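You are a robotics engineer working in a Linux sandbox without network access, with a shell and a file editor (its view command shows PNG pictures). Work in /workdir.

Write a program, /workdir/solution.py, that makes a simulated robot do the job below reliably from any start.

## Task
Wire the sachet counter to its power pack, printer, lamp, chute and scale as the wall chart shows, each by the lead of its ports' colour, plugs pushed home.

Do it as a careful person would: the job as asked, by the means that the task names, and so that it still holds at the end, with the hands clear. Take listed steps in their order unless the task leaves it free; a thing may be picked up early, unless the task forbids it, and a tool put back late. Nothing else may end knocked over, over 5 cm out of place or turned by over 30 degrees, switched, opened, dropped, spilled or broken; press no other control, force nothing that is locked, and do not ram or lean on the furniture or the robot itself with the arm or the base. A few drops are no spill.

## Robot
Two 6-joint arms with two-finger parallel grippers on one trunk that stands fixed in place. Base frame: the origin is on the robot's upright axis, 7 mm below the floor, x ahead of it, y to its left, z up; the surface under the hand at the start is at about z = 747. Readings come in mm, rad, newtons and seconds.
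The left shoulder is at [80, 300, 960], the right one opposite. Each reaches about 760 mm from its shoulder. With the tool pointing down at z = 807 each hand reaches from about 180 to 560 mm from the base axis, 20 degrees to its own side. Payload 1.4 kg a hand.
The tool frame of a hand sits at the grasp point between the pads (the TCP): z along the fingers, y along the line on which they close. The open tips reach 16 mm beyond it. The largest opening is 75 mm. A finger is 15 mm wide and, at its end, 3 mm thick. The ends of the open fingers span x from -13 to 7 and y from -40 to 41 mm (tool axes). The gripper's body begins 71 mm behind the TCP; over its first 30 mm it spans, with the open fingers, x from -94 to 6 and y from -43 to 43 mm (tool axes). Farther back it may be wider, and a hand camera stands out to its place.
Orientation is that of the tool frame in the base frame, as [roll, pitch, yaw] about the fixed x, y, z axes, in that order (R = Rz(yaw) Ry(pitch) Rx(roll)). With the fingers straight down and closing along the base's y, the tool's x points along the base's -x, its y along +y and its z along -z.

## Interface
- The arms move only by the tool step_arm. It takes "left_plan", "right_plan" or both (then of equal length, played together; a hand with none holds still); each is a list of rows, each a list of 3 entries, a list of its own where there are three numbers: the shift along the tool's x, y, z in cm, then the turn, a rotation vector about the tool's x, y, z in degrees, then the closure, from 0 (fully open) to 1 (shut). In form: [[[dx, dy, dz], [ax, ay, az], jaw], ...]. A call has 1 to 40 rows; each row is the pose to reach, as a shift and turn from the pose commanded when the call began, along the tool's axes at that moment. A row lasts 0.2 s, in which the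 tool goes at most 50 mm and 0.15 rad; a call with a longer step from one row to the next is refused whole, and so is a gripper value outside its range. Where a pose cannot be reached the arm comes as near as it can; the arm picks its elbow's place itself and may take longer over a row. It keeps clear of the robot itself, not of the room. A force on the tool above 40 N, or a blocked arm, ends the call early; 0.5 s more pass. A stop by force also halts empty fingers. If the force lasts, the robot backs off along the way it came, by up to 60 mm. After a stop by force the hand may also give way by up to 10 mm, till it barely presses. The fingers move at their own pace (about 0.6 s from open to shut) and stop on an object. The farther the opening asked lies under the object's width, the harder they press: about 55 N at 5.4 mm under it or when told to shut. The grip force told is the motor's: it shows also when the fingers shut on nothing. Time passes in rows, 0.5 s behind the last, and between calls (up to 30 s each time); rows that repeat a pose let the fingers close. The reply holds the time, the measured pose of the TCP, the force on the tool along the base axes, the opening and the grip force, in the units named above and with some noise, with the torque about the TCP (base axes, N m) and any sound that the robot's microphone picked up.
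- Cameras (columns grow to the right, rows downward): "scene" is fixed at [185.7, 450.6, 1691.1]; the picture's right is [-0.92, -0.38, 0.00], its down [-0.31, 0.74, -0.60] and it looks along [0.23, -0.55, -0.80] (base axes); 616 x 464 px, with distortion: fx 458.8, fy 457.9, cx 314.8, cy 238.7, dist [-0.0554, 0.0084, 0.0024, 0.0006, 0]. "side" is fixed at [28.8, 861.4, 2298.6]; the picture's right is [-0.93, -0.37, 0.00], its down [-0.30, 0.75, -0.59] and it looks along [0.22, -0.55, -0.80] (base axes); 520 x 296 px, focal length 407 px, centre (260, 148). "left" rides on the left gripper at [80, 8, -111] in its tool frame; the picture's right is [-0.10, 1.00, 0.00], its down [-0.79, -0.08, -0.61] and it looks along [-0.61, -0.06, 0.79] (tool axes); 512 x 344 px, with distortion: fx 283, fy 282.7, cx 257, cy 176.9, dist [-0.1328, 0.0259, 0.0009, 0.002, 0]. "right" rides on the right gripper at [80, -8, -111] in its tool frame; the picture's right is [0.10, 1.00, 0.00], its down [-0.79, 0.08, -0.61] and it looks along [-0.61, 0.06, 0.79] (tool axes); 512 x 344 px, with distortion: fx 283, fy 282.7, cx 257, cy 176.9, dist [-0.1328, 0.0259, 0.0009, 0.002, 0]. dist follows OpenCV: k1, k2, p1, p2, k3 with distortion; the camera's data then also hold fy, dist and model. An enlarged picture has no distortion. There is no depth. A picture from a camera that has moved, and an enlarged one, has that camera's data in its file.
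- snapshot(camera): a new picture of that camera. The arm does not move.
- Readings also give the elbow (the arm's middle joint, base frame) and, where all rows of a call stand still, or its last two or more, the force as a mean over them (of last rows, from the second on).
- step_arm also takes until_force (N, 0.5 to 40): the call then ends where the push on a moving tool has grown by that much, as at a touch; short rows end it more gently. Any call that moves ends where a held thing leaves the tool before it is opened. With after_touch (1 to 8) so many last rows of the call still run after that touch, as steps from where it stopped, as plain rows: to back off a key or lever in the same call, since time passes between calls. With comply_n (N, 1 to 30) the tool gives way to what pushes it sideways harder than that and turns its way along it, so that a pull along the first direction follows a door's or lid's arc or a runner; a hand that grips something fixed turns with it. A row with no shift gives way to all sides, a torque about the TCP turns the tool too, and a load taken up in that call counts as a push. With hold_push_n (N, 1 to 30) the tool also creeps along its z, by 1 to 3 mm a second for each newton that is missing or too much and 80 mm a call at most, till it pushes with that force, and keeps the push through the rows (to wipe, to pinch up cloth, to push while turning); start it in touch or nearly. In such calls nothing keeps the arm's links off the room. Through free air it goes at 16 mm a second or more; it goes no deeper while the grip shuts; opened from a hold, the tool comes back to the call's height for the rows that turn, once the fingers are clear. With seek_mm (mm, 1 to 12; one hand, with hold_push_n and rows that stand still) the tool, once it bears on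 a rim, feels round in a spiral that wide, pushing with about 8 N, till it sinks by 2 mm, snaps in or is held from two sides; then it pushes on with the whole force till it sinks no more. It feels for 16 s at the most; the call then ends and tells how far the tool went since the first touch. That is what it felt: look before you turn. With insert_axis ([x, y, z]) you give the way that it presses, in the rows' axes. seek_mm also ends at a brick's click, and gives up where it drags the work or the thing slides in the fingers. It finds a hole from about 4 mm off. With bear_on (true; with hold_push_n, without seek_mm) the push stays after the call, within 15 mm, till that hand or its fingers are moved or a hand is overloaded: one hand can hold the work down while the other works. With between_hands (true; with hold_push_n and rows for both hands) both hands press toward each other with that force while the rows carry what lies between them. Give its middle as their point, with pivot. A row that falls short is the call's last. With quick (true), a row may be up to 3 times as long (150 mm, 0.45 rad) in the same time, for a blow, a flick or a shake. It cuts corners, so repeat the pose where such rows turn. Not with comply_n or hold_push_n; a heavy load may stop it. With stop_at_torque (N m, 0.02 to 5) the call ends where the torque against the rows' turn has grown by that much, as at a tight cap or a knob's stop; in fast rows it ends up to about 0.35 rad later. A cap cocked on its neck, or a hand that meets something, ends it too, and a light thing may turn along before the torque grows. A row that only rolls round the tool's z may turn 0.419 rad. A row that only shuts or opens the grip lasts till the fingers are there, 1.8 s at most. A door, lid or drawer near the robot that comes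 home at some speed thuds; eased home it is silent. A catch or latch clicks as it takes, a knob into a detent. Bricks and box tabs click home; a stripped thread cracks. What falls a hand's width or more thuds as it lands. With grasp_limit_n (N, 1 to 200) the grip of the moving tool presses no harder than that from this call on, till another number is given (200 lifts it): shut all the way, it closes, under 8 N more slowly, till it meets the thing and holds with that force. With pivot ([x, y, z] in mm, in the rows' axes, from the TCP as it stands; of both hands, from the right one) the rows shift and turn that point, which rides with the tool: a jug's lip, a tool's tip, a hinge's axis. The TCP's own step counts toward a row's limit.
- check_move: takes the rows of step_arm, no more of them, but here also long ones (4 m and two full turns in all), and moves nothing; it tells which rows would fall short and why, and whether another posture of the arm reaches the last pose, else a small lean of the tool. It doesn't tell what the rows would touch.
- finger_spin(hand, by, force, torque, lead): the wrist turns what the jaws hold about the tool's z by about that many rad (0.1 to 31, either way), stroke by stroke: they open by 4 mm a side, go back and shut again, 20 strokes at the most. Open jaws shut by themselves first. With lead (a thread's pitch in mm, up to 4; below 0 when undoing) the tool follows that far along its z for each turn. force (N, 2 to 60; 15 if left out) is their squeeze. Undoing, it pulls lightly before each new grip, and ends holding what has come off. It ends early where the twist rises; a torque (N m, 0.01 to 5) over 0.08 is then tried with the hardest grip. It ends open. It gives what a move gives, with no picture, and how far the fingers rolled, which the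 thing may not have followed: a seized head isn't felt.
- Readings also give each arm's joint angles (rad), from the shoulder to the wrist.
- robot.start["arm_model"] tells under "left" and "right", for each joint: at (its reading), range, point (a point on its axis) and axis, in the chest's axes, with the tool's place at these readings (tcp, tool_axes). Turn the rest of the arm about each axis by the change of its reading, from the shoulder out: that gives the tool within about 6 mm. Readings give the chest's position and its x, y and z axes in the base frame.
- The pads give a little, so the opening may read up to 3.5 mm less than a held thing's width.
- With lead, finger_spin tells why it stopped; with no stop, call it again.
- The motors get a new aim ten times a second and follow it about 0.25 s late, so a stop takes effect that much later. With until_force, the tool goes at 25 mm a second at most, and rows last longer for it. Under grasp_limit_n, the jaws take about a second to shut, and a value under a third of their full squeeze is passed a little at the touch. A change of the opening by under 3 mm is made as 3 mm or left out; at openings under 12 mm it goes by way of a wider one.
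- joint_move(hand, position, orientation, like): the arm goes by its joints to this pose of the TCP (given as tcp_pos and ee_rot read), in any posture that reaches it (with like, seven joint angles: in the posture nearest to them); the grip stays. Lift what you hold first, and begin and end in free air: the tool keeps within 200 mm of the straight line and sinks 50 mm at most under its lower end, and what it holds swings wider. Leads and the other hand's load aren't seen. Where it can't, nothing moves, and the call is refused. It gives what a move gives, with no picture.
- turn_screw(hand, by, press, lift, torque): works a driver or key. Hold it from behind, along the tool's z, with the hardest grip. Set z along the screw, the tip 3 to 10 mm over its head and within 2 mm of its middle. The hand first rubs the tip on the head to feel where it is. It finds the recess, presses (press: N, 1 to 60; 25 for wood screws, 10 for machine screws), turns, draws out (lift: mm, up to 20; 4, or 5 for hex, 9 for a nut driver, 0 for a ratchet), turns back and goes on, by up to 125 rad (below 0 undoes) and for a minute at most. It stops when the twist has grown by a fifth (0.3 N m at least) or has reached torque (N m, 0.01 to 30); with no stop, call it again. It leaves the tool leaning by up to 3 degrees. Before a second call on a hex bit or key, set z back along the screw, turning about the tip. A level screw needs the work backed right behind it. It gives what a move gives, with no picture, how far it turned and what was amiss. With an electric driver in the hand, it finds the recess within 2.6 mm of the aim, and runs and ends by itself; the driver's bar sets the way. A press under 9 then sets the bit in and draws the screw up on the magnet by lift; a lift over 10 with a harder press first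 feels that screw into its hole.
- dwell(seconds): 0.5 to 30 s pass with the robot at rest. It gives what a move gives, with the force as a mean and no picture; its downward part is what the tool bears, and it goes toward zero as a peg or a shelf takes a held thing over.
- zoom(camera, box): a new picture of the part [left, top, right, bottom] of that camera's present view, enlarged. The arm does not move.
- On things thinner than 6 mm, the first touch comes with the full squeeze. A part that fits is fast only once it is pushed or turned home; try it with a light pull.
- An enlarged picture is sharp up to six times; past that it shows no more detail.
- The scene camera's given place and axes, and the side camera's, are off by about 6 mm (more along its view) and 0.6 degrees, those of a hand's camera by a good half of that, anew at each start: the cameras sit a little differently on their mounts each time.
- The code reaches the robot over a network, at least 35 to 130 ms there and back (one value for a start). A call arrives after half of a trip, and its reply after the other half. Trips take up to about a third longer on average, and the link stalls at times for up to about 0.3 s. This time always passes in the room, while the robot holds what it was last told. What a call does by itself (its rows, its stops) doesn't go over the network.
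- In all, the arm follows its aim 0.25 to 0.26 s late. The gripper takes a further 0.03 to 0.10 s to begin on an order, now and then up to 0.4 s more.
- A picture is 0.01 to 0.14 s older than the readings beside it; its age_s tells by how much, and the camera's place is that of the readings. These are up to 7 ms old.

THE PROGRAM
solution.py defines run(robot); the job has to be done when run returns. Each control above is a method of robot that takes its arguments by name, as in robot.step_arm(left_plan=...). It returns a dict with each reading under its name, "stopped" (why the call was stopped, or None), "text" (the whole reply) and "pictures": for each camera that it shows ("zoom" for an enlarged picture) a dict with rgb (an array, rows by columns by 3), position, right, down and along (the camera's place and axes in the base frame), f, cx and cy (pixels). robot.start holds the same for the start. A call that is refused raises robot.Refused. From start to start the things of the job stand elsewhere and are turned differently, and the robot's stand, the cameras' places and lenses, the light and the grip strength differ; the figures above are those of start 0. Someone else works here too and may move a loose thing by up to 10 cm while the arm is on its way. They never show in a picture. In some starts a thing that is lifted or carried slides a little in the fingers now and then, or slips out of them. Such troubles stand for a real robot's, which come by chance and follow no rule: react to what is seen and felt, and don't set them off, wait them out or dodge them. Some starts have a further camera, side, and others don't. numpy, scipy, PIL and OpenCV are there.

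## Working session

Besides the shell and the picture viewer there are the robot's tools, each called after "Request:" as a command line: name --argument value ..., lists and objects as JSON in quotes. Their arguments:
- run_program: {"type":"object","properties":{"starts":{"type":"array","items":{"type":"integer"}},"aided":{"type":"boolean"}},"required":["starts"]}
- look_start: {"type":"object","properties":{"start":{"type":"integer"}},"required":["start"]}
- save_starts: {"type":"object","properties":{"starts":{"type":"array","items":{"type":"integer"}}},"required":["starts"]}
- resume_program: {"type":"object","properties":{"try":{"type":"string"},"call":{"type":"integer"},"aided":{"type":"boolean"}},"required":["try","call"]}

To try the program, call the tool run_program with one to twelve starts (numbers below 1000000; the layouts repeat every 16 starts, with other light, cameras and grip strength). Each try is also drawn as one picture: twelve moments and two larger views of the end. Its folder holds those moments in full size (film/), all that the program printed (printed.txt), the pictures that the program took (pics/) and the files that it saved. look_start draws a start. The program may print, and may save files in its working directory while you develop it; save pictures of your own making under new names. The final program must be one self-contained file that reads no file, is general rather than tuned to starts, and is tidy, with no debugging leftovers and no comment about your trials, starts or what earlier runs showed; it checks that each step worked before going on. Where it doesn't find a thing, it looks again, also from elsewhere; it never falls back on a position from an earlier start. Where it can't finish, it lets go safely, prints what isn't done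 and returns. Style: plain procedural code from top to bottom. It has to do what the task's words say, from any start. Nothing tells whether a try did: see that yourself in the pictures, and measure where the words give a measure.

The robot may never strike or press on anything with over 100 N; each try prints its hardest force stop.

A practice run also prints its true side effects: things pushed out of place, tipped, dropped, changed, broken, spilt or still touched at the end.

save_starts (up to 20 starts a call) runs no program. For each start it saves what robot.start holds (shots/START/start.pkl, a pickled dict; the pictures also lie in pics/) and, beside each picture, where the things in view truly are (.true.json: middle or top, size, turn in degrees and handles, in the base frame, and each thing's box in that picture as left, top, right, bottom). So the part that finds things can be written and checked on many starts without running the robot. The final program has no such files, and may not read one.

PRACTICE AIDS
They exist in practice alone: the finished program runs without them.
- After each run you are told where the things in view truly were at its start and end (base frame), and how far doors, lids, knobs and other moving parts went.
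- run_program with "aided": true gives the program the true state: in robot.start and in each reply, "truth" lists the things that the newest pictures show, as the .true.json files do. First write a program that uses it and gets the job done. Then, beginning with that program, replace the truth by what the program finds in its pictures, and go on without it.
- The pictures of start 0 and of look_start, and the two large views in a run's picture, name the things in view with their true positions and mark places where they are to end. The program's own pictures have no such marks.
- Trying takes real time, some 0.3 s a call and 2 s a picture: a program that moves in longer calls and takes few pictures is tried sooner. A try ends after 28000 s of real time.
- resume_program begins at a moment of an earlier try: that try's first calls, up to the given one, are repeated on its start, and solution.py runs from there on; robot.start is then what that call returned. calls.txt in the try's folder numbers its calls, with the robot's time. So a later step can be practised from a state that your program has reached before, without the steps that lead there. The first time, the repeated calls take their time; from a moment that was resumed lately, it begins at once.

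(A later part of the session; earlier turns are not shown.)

```bash
cd /workdir; cat > lg.sh <<'E'
#!/bin/bash
# lg.sh run pattern [width]
grep -h "$2" runs/$1/log.txt | sed -e 's/  */ /g' -e 's/\[ /[/g' -e 's/ \]/]/g' -e 's/\(\.[0-9]\)[0-9]\([] ]\)/\1\2/g' | cut -c1-${3:-170}
E
chmod +x lg.sh; ./lg.sh 013_start0 "choose\|fit\|plug at\|down\|taken\|  port\|PUSH\|REST\|>>\|check\|stuck"; ./lg.sh 013_start0 PECK | cut -d' ' -f3- | awk '!(/^yellow \[-?0. -?0.\]/ && ++n>3)'
```

```text
[12.6|11] check every row is in reach [77, 73, 69, 65, 61, 57, 53, 49, 45, 41]
[76.8|82] check right hand would fall short: row 2, 3, 4, 5, 6, 7, 8, 9, 10 (row 2: the arm would meet the robot's body; short by 22.0 mm and 0.052 rad; another posture o
[93.9|104] choose right blue [-142. 112. -33.5] 4 4
[103.5|109] fit blue [-0.0 1.4 -1.5 -4.6 0.7 -0.0] 1.45
[106.0|112] fit blue [-0.2 -0.3 0.2 0.0 -1.2 1.3] 1.22
[106.0|112] plug at [-139.9 113.0 -31.6] 93.7 tilt -1.04
[110.3|116] down [-0.7 0.3 -0.1 -1.4 -3.3 -1.]
[113.0|119] fit blue [0.5 0.0 0.6 0.6 0.7 -0.2] 1.03
[113.0|119] taken 16.0 3.25
[119.3|123] fit blue [0.2 -1.6 0.0 0.4 0.0 1.0] 0.88
[119.3|124] port 4 [-0. -0.0 -0.1 0.4 -0.0 0.2] {2: 0.98, 3: 0.95, 4: 0.95, 7: 0.94}
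[254.7|242] PUSH 10 [0.2 0.2 6.3] [-5.3 0.6 -1.9] [0.5 -2.7 -1.0]
[256.5|243] PUSH 15 [1.8 0.2 6.9] [-18.6 -0.9 2.4] [-0.2 -1.7 -0.2]
[258.1|244] PUSH 20 [2.7 0.1 7.5] [-20.4 -0.8 -0.4] [-0.2 -1.6 -0.2]
[259.6|245] PUSH 25 [4.1 0.1 8.1] [-26.7 -0.1 0.7] [-0.4 -1.4 -0.0]
[261.2|246] PUSH 30 [5.4 0.0 8.5] [-33.2 -0.6 1.5] [-0.2 -1.3 -0.2]
[261.2|247] fit blue [0.1 1.0 -0.0 1.0 -0.0 -0.9] 0.85
[266.0|248] REST [6.1 0.7 2.4] [-4.5 0.4 5.3]
[271.0|253] port 4 [0.2 0. -0.0 -0.9 0.0 -0.4] {2: 0.97, 4: 0.81, 7: 0.96}
[271.0|254] fit blue [-1.2 -1. -0.9 -3.2 0.5 0.2] 1.05
[289.9|276] choose right yellow [-215. 124. -33.5] 2 2
[299.7|281] fit yellow [0. -0.1 -0.8 -4.2 0.1 -0.] 1.62
[302.3|284] fit yellow [1.9 -0.0 -0.0 0.0 -1.4 1.8] 1.77
[302.3|284] plug at [-212.1 126.2 -30.9] 104.0 tilt 0.19
[306.5|288] down [-0.7 -0.5 -0.3 -0.3 -3.4 -1.1]
[309.2|291] fit yellow [0.3 -0.8 -0.6 1.2 -0.4 -0.2] 1.16
[309.2|291] taken 12.0 3.7
[316.3|296] fit yellow [-0.3 -0. 0.2 -0.1 0.3 0.0] 1.16
[316.3|297] port 2 [0.0 -0.0 0.0 0.3 -0.1 -0.0] {0: 0.9, 1: 0.99, 3: 0.88, 4: 0.71}
[449.5|417] PUSH 10 [1.2 -0.9 3.5] [-7.1 0.6 -2.2] [0.3 -2.7 -1.5]
[451.2|418] PUSH 15 [11.9 -1.0 3.8] [-9.6 0.8 -4.3] [1.9 -2.2 -1.4]
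[453.0|419] >> ['heard: snap']
[453.0|419] PUSH 20 [17.8 -1.2 3.9] [-17.5 -0.8 -3.1] [1.6 -1.8 -1.1]
[453.0|420] fit yellow [0.3 2.2 0.3 -0.6 0.0 -0.2] 1.37
[456.4|421] REST [13.6 -1.5 1.6] [0.1 0.2 -2.2]
[461.0|426] port 2 [0.2 -0.0 -0. -0.5 -0.2 -0.7] {0: 0.83, 2: 0.93, 3: 0.93, 4: 0.91}
[461.0|427] fit yellow [-0.1 0.8 -0.0 0.2 0.3 0.1] 1.26
[481.5|450] choose left black [-214. -158. -33.5] 0 1
[492.3|455] fit black [0.0 -2.9 -13.8 -7.8 0.1 -0.0] 1.55
[494.9|458] fit black [-1.1 1.3 0.2 -0.0 1.6 3.7] 1.33
[494.9|458] plug at [-209.4 -163.9 -28.6] -108.6 tilt 1.54
[498.3|461] down [0.7 0.2 0.0 -0.5 2.4 -1.3]
[501.2|464] fit black [0.3 -1.5 0.0 -0.3 0.2 1.1] 1.08
[501.2|464] taken 12.0 1.71
[508.2|469] fit black [0.0 -0.1 0.2 0.0 -0.1 -0.1] 1.0
[508.2|470] port 0 [0.0 -0.0 0.0 0.0 0.0 -0.4] {1: 0.98, 2: 0.84, 6: 0.99}
[665.0|606] PUSH 10 [2.6 -0.1 3.0] [-7.0 -0.5 -1.7] [-0.8 -2.6 0.5]
[666.9|607] PUSH 15 [3.9 0.3 5.5] [-15.6 1.4 -0.6] [-0.2 -1.0 0.4]
[668.7|608] PUSH 20 [5.2 0.6 6.4] [-17.1 0.1 -3.4] [-0.3 -1.0 0.4]
[670.5|609] PUSH 25 [6.4 1.1 7.2] [-24.0 1.6 -2.6] [-0.3 -1.4 0.5]
[671.9|610] >> ['stopped in row 5 (left hand): the arm was blocked; the commanded pose is now the measured one']
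blue [0. -0.] [-1.7 -0.5 -0.0] [-1.4 1.2 -1.1] [3.2 0.7 2.7] [3.5 0.9 2.8] [-4.1 0.3 -1.3]
blue [0.5 -0.7] [-2.7 0.7 -0.4] [1.7 0.7 2.0] [2.7 1.3 2.8] [2.8 1.3 2.8] [-3.4 -0.4 -3.9]
blue [-0.5 -0.2] [-4.0 -1.5 -0.2] [-1.3 -2.0 -0.8] [-0.0 -2.3 0.1] [0.0 -2.4 0.4] [-5.8 -2.0 -0.4]
blue [-2.6 -0.3] [-3.2 -3.0 -0.9] [-1.3 -2.0 -1.6] [0.5 -3.4 0.0] [0.5 -3.4 0.1] [-5.6 -0.9 -0.2]
blue [-1.1 4.3] [-2.7 -0.5 3.7] [-0.3 1.2 4.3] [1.1 1.3 4.4] [1.1 1.3 4.5] [-4.6 1.6 -0.9]
blue [0.2 -0.4] [-2.2 0.5 0.2] [0.5 0.9 1.5] [4.4 0.4 3.6] [4.7 0.6 3.5] [-7.2 -0.8 -0.9]
blue [-0.3 -0.8] [-3.2 -0.8 -0.2] [-1.3 -1.8 -3.0] [-0.0 -2.2 -1.5] [-0.0 -2.5 -1.5] [-6.3 -0.5 0.3]
blue [-1.3 -0.5] [-2.4 -0.7 -0.4] [-1.1 -1.1 -1.9] [-0.0 -2. -0.9] [-0.0 -2.1 -0.8] [-5.7 -0.8 -0.3]
blue [0.6 -0.3] [-2.9 0.8 0.1] [-1.1 0.7 -0.7] [3.0 1.0 3.4] [3.0 0.8 3.3] [-4.7 -1.3 -2.9]
blue [0. -0.] [-2.1 -0.1 0.0] [-1.4 -1.6 -3.1] [-0.2 -1.2 -2.3] [-0.1 -1.1 -2.3] [-6.5 -1.1 -0.4]
blue [0. 0.] [-3.1 -0.1 -0.5] [-0.5 0.2 0.2] [1.2 0.5 1.4] [1.2 0.6 1.4] [-6.3 -0.6 1.9]
blue [0. -0.] [-2.7 0.6 -0.1] [-1.4 -1.1 -1.9] [0.0 -2.0 -0.4] [0.0 -2.1 -0.4] [-6.1 0. 0.6]
blue [-0. 0.] [-3.2 0.2 -0.2] [-1.3 0.7 -1.5] [4.1 0.1 3.3] [4.2 0.3 3.4] [-6.1 -0.4 -1.3]
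blue [0. -0.] [-3.7 0.3 -0.1] [0.2 0.5 0.9] [2.6 0.7 3.0] [3.4 1.2 2.9] [-2.9 -1.4 -3.7]
blue [-0. 0.] [-4.0 -0.1 0.4] [-0.1 1.3 0.3] [2.4 1.2 2.5] [3.0 1.3 2.5] [-3.3 -0.1 -4.4]
blue [-0. -0.] [-3.6 -0.5 -0.2] [-0.5 0.2 -0.2] [3.1 0.0 2.2] [3.6 0.1 2.2] [-5.2 -0.5 -1.9]
yellow [0. -0.] [-1.2 -0.1 -0.1] [-0.3 1.3 -0.0] [2.7 -0.4 1.3] [4.0 -0.3 1.5] [-3.4 -0.9 -0.9]
yellow [0.5 -0.7] [-2.5 0.4 -0.4] [-0.8 3.0 -1.2] [0.3 2.4 0.6] [0.3 2.3 0.5] [-4.6 -1.9 -0.1]
yellow [-0.5 -0.2] [-2.9 0.0 -0.6] [-0.7 -1.5 -1.6] [0.4 -1.5 -1.1] [0.4 -1.6 -1.1] [-5.9 -0.4 -0.4]
yellow [-2.6 -0.3] [-2.9 -2.0 -0.6] [-0.7 -3.2 -2.7] [0.4 -3.1 -1.8] [0.4 -3.1 -1.6] [-5.8 0.5 0.6]
yellow [-1.1 4.3] [-2.8 -0.7 3.8] [-0.5 0.4 3.0] [0.7 0.3 2.9] [0.7 0.3 2.9] [-4.8 0.2 -0.3]
yellow [0.2 -0.4] [-3.8 0.9 -0.8] [-0.5 -0.3 -2.4] [0.6 -0.3 -1.7] [0.6 -0.2 -1.8] [-5.1 -1.7 0.]
yellow [-0.3 -0.8] [-2.2 0.0 -0.7] [-0.6 0.1 -1.5] [4.4 -0.7 1.6] [6.1 -0.7 1.5] [-3.8 -0.0 -0.5]
yellow [-1.3 -0.5] [-2.2 -1.2 -0.9] [-0.4 -0.3 -1.1] [3.5 -0.5 1.8] [4.9 -0.7 1.8] [-4.7 -0.8 -1.2]
yellow [0.6 -0.3] [-2.3 1.0 -0.3] [-0.1 0.0 -0.7] [4.8 -0.6 1.6] [7.6 -0.4 1.8] [-3.7 -0.7 -2.7]
yellow [0. -0.] [-3.5 -0.5 -0.1] [-0.6 2.7 -0.2] [0.5 2.4 1.5] [0.6 2.4 2.1] [-5.2 -0.9 -0.9]
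yellow [0. 0.] [-2.5 0.1 -0.5] [-0.2 1.0 -0.0] [3.8 -0.3 1.8] [5.2 -0.6 1.8] [-3.4 -0.3 -1.1]
black [0. -0.] [-5.2 0.1 -1.3] [0.2 -1.8 -1.2] [2.5 -0.9 0.6] [2.7 -0.6 0.7] [-4.4 0.1 -1.1]
black [0.5 -0.7] [-1.7 -1.2 0.4] [0.3 -1.0 -3.2] [2.1 -0.9 -0.8] [2.7 -0.9 -0.2] [-5.0 0.1 -0.6]
black [-0.5 -0.2] [-2.3 -0.0 0.2] [0.1 -0.2 -0.5] [2.6 -0.6 1.3] [2.7 -0.5 1.3] [-5.1 -0.3 -1.4]
black [-2.6 -0.3] [-4.5 -2.4 -0.4] [0.5 -2.1 -0.2] [2.0 -1.2 1.0] [2.4 -0.7 1.0] [-5.3 0.6 -0.6]
black [-1.1 4.3] [-3.6 -2.3 3.0] [0.0 -3.3 4.0] [1.8 -2.2 5.4] [1.9 -2.0 5.4] [-5.4 0.1 -1.]
black [0.2 -0.4] [-3.5 0.1 -0.4] [0.6 1.0 -2.0] [4.0 0.4 0.3] [4.1 0.6 0.3] [-5.6 0.5 -1.1]
black [-0.3 -0.8] [-3.3 -0.7 -0.9] [0.3 -1.8 -1.5] [2.8 -0.8 -0.0] [3. -0.5 -0.0] [-5.2 0.2 0.1]
black [-1.3 -0.5] [-2.4 -1.2 0.2] [0.2 -2.3 -1.3] [1.7 -2.3 -0.0] [1.8 -2.1 0.0] [-6.6 1.1 -0.1]
black [0.6 -0.3] [-1.8 0.5 0.3] [-0.1 -1.9 0.1] [2.4 0.5 1.8] [2.5 0.6 1.9] [-5.7 0.6 -1.6]
black [0. -0.] [-4.5 0.0 -0.3] [0.2 -0.5 0.5] [2.2 -0.0 2.2] [2.3 0.0 2.2] [-4.7 0.9 -1.9]
black [0. 0.] [-3.2 -0.8 0.0] [-0.1 -0.8 -0.1] [1.9 -1.0 1.8] [2.1 -0.8 1.8] [-5.3 0.8 -1.4]
black [0. -0.] [-2.9 -0.1 -0.7] [0.3 -1.4 0.2] [2.4 1.1 2.4] [2.3 1.1 2.7] [-5.9 -1.2 -2.5]
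black [-0. 0.] [-3.8 -0.7 0.4] [0.5 0.0 -0.2] [2.6 0.0 0.8] [2.7 0.0 0.9] [-7.4 0.4 -0.9]
black [0. -0.] [-1.9 0.3 0.3] [0.8 -1.4 0.2] [2.3 2.0 2.1] [2.3 2.2 2.5] [-7.3 0.0 -1.9]
black [-0. 0.] [-3.0 0.3 0.8] [-1.0 1.9 -3.2] [3.5 1.0 -0.0] [3.5 1.0 0.0] [-5.1 0.3 -1.8]
black [-0. -0.] [-2.6 -0.4 -0.0] [-0.3 1.2 -3.4] [3.6 0.4 -0.2] [3.7 0.3 -0.0] [-4.3 1.1 -2.3]
```

```bash
cd /workdir; ls; ls src; wc -l src/*.py; cat src/a_base.py
```

```text
lg.sh
lib.py
mont.py
off.py
pics
poses.pkl
runs
sh.py
shots
solution.py
src
start0
t1.py
t10.py
t11.py
t12.py
t13.py
t14.py
t15.py
t16.py
t17.py
t2.py
t3.py
t4.py
t5.py
t6.py
t7.py
t8.py
t9.py
tab.py
v
views.pkl
a_base.py
b_cal.py
c_plan.py
d_see.py
dev.py
e1.py
e2.py
e3.py
e4.py
e5.py
e6.py
e7.py
e8.py
e_grip.py
kin0.py
mot0.py
vis0.py
  299 src/a_base.py
  347 src/b_cal.py
  109 src/c_plan.py
  175 src/d_see.py
   60 src/dev.py
   52 src/e1.py
   48 src/e2.py
   33 src/e3.py
   20 src/e4.py
   88 src/e5.py
   34 src/e6.py
    8 src/e7.py
   69 src/e8.py
   65 src/e_grip.py
   33 src/kin0.py
   87 src/mot0.py
   90 src/vis0.py
 1617 total
"""Wires the sachet counter to its five devices, each by the lead of its ports' colour.

Lengths are in mm. Most poses are given in the bench frame: its origin is the counter's middle
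port, x points into the devices, y to the left and z up. The joint readings are some degrees
off, so both arms are first calibrated against the port plates, and every grasp and every
insertion is then guided by the hand's own camera.
"""
import itertools

import cv2
import numpy as np
from scipy.optimize import least_squares
from scipy.spatial.transform import Rotation
from scipy.special import ndtr

# The robot.
SIDE = {"left": 1.0, "right": -1.0}
UPPER_ARM, FOREARM, WRIST_LINK, FOREARM_BEND = 264.0, 252.24, 74.0, 0.24017
WRIST = np.array([-44.0, 0.0, -166.3])
JOINT_MIN = np.array([-2.583, -1.535, 0.45, -1.535, 0.035, -2.059])
JOINT_MAX = np.array([3.019, 2.059, 3.054, 1.535, 3.106, 2.059])
FRICTION = np.array([0.0045, 0.013, 0.011, 0.012, 0.009, 0.008])  # lag of each joint, rad
STIFFNESS = np.array([80.0, 80.0, 80.0, 10.0, 10.0, 10.0]) * 1000  # of each joint, N mm / rad
OPEN = 75.0
FINGER_TIP = (6.0, 1.85, 15.6)  # x, y beyond the pad, z
FINGER = [(16, -5, 3), (-3, -26, 8), (-30, -58, 20), (-50, -94, 28), (-65, -94, 28)]  # z, x, thickness
TRUNK_FRONT, TRUNK_MIDDLE, TRUNK_HALF = 156.0, 821.0, 37.0  # the shelf that carries the arms
WIDE = (40, 0, 472, 290)

# The devices.
COLOURS = ["black", "white", "yellow", "red", "blue"]  # the chart's order, left to right on the counter
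PORT_PITCH = 50.0
PLATE = 14.35  # half the side of a port's plate
HOLE = {"black": (3.7, 3.7, 3.7), "white": (7.0, 3.15, 0.3), "yellow": (2.6, 2.6, 2.6),
        "red": (2.6, 2.6, 2.6), "blue": (6.8, 5.0, 0.3)}  # half width, half height, corner radius
HUE = {"yellow": 47, "red": 2, "blue": 222}
TABLE = -40.0
MAP_CORNER = np.array([-310.0, -540.0])

# The plugs, in a frame at the middle of the body with x towards the pin.
BODY, BOOT, RADIUS, CORNER, BOOT_RADII = 14.0, 10.0, 6.5, 2.0, (2.8, 4.1)
PIN_SECTION = {"black": (2.75, 2.75, 2.75), "white": (6.1, 2.25, 0.3), "yellow": (1.75, 1.75, 1.75),
               "red": (1.75, 1.75, 1.75), "blue": (5.9, 4.1, 0.3)}
PIN = {"black": 10.0, "white": 9.0, "yellow": 14.0, "red": 14.0, "blue": 13.0}
WIDTH = {"black": 13.0, "white": 17.0, "yellow": 13.0, "red": 13.0, "blue": 17.0}
CONTRAST = {"black": (0.75, 1.3), "white": (0.2, 0.6), "yellow": (0.7, 1.8), "red": (0.7, 1.6), "blue": (0.5, 1.2)}
LEAN = 42.0  # the hand's pitch for plugging in: less, and it meets the counter; more, the table
TIPS = np.array([2.0, 0.0, 14.0])

# The calibration vector: the bench's yaw and place, each port's y and, for each hand, six
# joint offsets, the turn of its camera and the play of its first joint.
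PORT_Y = 4
HAND_AT = {"left": 14, "right": 24}
PRIOR = np.r_[0.5, [200.0] * 3, [0.01] * 5, [4.0] * 5, ([0.04] * 6 + [0.004] * 3 + [0.002]) * 2]

S = {}  # what is known about this run


class Trouble(Exception):
    """A step did not work."""


# ---------------------------------------------------------------- geometry

def turn(axis, angle):
    c, s = np.cos(angle), np.sin(angle)
    return np.array({"x": [[1, 0, 0], [0, c, -s], [0, s, c]],
                     "y": [[c, 0, s], [0, 1, 0], [-s, 0, c]],
                     "z": [[c, -s, 0], [s, c, 0], [0, 0, 1]]}[axis])


def pose(rotation, place):
    T = np.eye(4)
    T[:3, :3], T[:3, 3] = rotation, place
    return T


def inv(T):
    return pose(T[:3, :3].T, -T[:3, :3].T @ T[:3, 3])


def apply(T, points):
    return np.asarray(points) @ T[:3, :3].T + T[:3, 3]


def nudge(T, step):
    """T turned about its own origin by step[:3] and shifted by step[3:]."""
    return pose(cv2.Rodrigues(np.array(step[:3], float))[0] @ T[:3, :3], T[:3, 3] + step[3:])


def gap(T, start):
    """The nudge that takes start to T."""
    return np.r_[Rotation.from_matrix(T[:3, :3] @ start[:3, :3].T).as_rotvec(), T[:3, 3] - start[:3, 3]]


def shifted(T, x=0.0, y=0.0, z=0.0):
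    return pose(T[:3, :3], T[:3, 3] + [x, y, z])


def tool(heading, pitch, place):
    """A tool pose; pitch is the forward lean of the fingers from straight down. Degrees."""
    return pose(turn("z", np.radians(heading)) @ turn("y", np.pi - np.radians(pitch)), place)


def wrap(degrees):
    return (degrees + 180) % 360 - 180


def box_distance(y, z, half_y, half_z, radius):
    u, v = np.abs(y) - half_y + radius, np.abs(z) - half_z + radius
    return np.hypot(np.maximum(u, 0), np.maximum(v, 0)) + np.minimum(np.maximum(u, v), 0) - radius


# ---------------------------------------------------------------- the arms

def forward(hand, q):
    s = SIDE[hand]
    swing = turn("z", -s * q[0])
    angles = np.array([q[1], q[1] + q[2] - FOREARM_BEND, q[1] + q[2] + q[3]])
    links = np.array([UPPER_ARM, FOREARM, WRIST_LINK])
    wrist = swing @ [20 + links @ np.sin(angles), 0, links @ np.cos(angles)]
    R = swing @ turn("y", angles[2]) @ turn("x", -s * (q[4] - np.pi / 2)) @ turn("z", -s * q[5])
    return pose(R, wrist + [60, 300 * s, 960] - R @ WRIST)


def inverse(hand, T):
    """The joint angles for a base-frame pose; beyond the reach, the elbow comes out straight."""
    s = SIDE[hand]
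    wrist = apply(T, WRIST) - [60, 300 * s, 960]
    swing = np.arctan2(wrist[1], wrist[0])
    R = turn("z", -swing) @ T[:3, :3]
    lean = np.arctan2(R[0, 2], R[2, 2]) % (2 * np.pi)
    x = np.hypot(wrist[0], wrist[1]) - 20 - WRIST_LINK * np.sin(lean)
    z = wrist[2] - WRIST_LINK * np.cos(lean)
    bend = np.arccos(np.clip((x * x + z * z - UPPER_ARM ** 2 - FOREARM ** 2) / (2 * UPPER_ARM * FOREARM), -1, 1))
    upper = np.arctan2(x, z) - np.arctan2(FOREARM * np.sin(bend), UPPER_ARM + FOREARM * np.cos(bend))
    return np.array([-s * swing, upper, bend + FOREARM_BEND, lean - upper - bend - FOREARM_BEND,
                     np.pi / 2 + s * np.arcsin(R[1, 2]), -s * np.arctan2(R[1, 0], R[1, 1])])


def joint_room(q):
    return min((q - JOINT_MIN).min(), (JOINT_MAX - q).min())


def read_pose(hand):
    reply = S["reply"]
    return pose(Rotation.from_euler("xyz", reply[hand + "_ee_rot"]).as_matrix(), reply[hand + "_tcp_pos"])


def read_joints(hand):
    return inverse(hand, read_pose(hand))


def bench_in_base(cal):
    return pose(turn("z", cal[0]), cal[1:4])


def sag(q):
    """How far the arm's own weight bends it beyond the readings."""
    upper, fore, lean = q[1], q[1] + q[2] - FOREARM_BEND, q[1] + q[2] + q[3]
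    wrist = np.sin(lean) * (1 + np.sin(q[4])) / 2 - 0.2 * np.cos(lean)
    elbow = 0.3 * wrist + np.sin(fore)
    return np.array([0, 0.0055 * (elbow + 1.5 * np.sin(upper)), 0.0055 * elbow, 0.008 * wrist, 0, 0])


def true_pose(hand, q, cal=None, slack=0.0):
    """Where the tool is in the bench frame when the joints read q."""
    cal = S["cal"] if cal is None else cal
    own = cal[HAND_AT[hand]:]
    q = q + own[:6] + sag(q)
    q[0] -= own[9] * slack
    return inv(bench_in_base(cal)) @ forward(hand, q)


def joints_for(hand, T):
    """The readings at which the tool is at the bench-frame pose T."""
    q = inverse(hand, bench_in_base(S["cal"]) @ T) - S["cal"][HAND_AT[hand]:][:6]
    return q - sag(q)


def slopes(hand, q, point):
    """How the tool turns, and how a point of it moves, with each joint."""
    offset = pose(np.eye(3), point)
    T = true_pose(hand, q) @ offset
    return np.array([gap(true_pose(hand, q + 1e-5 * step) @ offset, T) / 1e-5 for step in np.eye(6)]).T


def here(hand):
    return true_pose(hand, read_joints(hand), slack=S["slack"][hand])


def camera_mount(hand, cal=None):
    """The camera in the tool frame."""
    own = (S["cal"] if cal is None else cal)[HAND_AT[hand]:]
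    R, tip = cv2.Rodrigues(own[6:9].copy())[0], np.array([FINGER_TIP[0], 0, FINGER_TIP[2]])
    return pose(R, tip - R @ tip) @ S["mount"][hand]


def take_reply(reply):
    before = {hand: read_joints(hand)[0] for hand in SIDE}
    S["reply"] = reply
    for hand in SIDE:
        moved = read_joints(hand)[0] - before[hand]
        S["slack"][hand] = np.clip(S["slack"][hand] + moved / 0.003, -1, 1)
    dev_reply(reply)  # DEV


def rows_for(hand, path):
    start = inv(forward(hand, S["aim"][hand]))
    steps = [gap(start @ forward(hand, q), np.eye(4)) for q in path]
    return [[list(x[3:] / 10), list(np.degrees(x[:3])), 1 - S["opening"][hand] / OPEN] for x in steps]


def play(hand, path):
    """Sends the arm through a list of joint aims; tells whether it went through them all."""
    for first in range(0, len(path), 20):
        part = path[first:first + 20]
        reply = S["robot"].step_arm(**{hand + "_plan": rows_for(hand, part)})
        S["aim"][hand] = part[-1]
        take_reply(reply)
        if S["reply"]["stopped"] or "out of reach" in S["reply"]["text"]:
            S["aim"][hand] = read_joints(hand)
            return False
    return True


def go(hand, path):
    if min(joint_room(q) for q in path) < -0.01 or not play(hand, path):
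        raise Trouble("the %s arm did not get through" % hand)


def between(hand, q0, q1, mm=25.0, rad=0.11):
    """Rows from q0 to q1, straight in the joints."""
    count = 1
    while True:
        path = [q0 + (q1 - q0) * k / count for k in range(count + 1)]
        poses = [forward(hand, q) for q in path]
        steps = np.array([gap(b, a) for a, b in zip(poses, poses[1:])])
        excess = max(np.linalg.norm(steps[:, 3:], axis=1).max() / mm, np.linalg.norm(steps[:, :3], axis=1).max() / rad)
        if excess <= 1:
            return path[1:]
        count = int(count * excess) + 1


def straight(hand, start, goal, mm=25.0, rad=0.11):
    """Rows along a straight line between two bench-frame poses."""
    step = gap(goal, start)
    count = int(max(np.linalg.norm(step[3:]) / mm, np.linalg.norm(step[:3]) / rad)) + 1
    return [joints_for(hand, nudge(start, step * k / count)) for k in range(1, count + 1)]


def glide(hand, goal, mm=25.0):
    go(hand, straight(hand, true_pose(hand, S["aim"][hand]), goal, mm))


def steer(hand, goal, point):
    """One move of a point of the tool to a nearby pose.

    A joint sticks until its aim is well ahead and then jumps, so each one either stays or makes
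    at least that jump. How far the joints trail their aims is learnt on the way.
    """
    q, offset, weight = read_joints(hand), pose(np.eye(3), point), np.array([45, 45, 45, 1, 1, 1])
    J, miss = weight[:, None] * slopes(hand, q, point), weight * gap(goal @ offset, here(hand) @ offset)
    scatter = (0.25 * FRICTION * np.linalg.norm(J, axis=0)) ** 2
    options = []
    for moving in list(itertools.product((0, 1), repeat=6))[1:]:
        step = np.linalg.lstsq(J * moving, miss, rcond=None)[0]
        options.append(np.sign(step) * np.maximum(np.abs(step), 0.7 * FRICTION) * moving)
    step = min(options, key=lambda step: np.sum((J @ step - miss) ** 2) + scatter @ (step != 0))
    sides, trail = ((step > 0).astype(int), np.arange(6)), S["trail"][hand]
    aim = q + step + np.sign(step) * trail[sides]
    go(hand, between(hand, S["aim"][hand], aim, 15.0))
    lag = np.clip((aim - read_joints(hand)) * np.sign(step), 0.3 * FRICTION, 2.2 * FRICTION)
    dev_print("    steer", (step * 1000).round(), ((read_joints(hand) - q) * 1000).round(), gap(here(hand) @ offset, goal @ offset) * [57, 57, 57, 1, 1, 1])  # DEV
    return sides, (lag - trail[sides]) * (step != 0)


def settle(hand, goal, point, within, tries=5):
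    """Brings a point of the tool to its place in a nearby pose, in free air."""
    for _ in range(tries):
        if np.linalg.norm((apply(goal, point) - apply(here(hand), point)) / within) < 1:
            break
        sides, surprise = steer(hand, goal, point)
        S["trail"][hand][sides] += 0.3 * surprise


def press(hand, T, point, force):
    """Holds the pose T while a point of the tool presses on what it touches with a force, in N."""
    q = joints_for(hand, T)
    aim = q + slopes(hand, q, point)[3:].T @ force / STIFFNESS
    go(hand, between(hand, S["aim"][hand], aim, 12.0) + [aim] * 2)


def set_fingers(hand, opening):
    S["opening"][hand] = opening
    play(hand, [S["aim"][hand]] * 2)
    return S["reply"][hand + "_width"]
```

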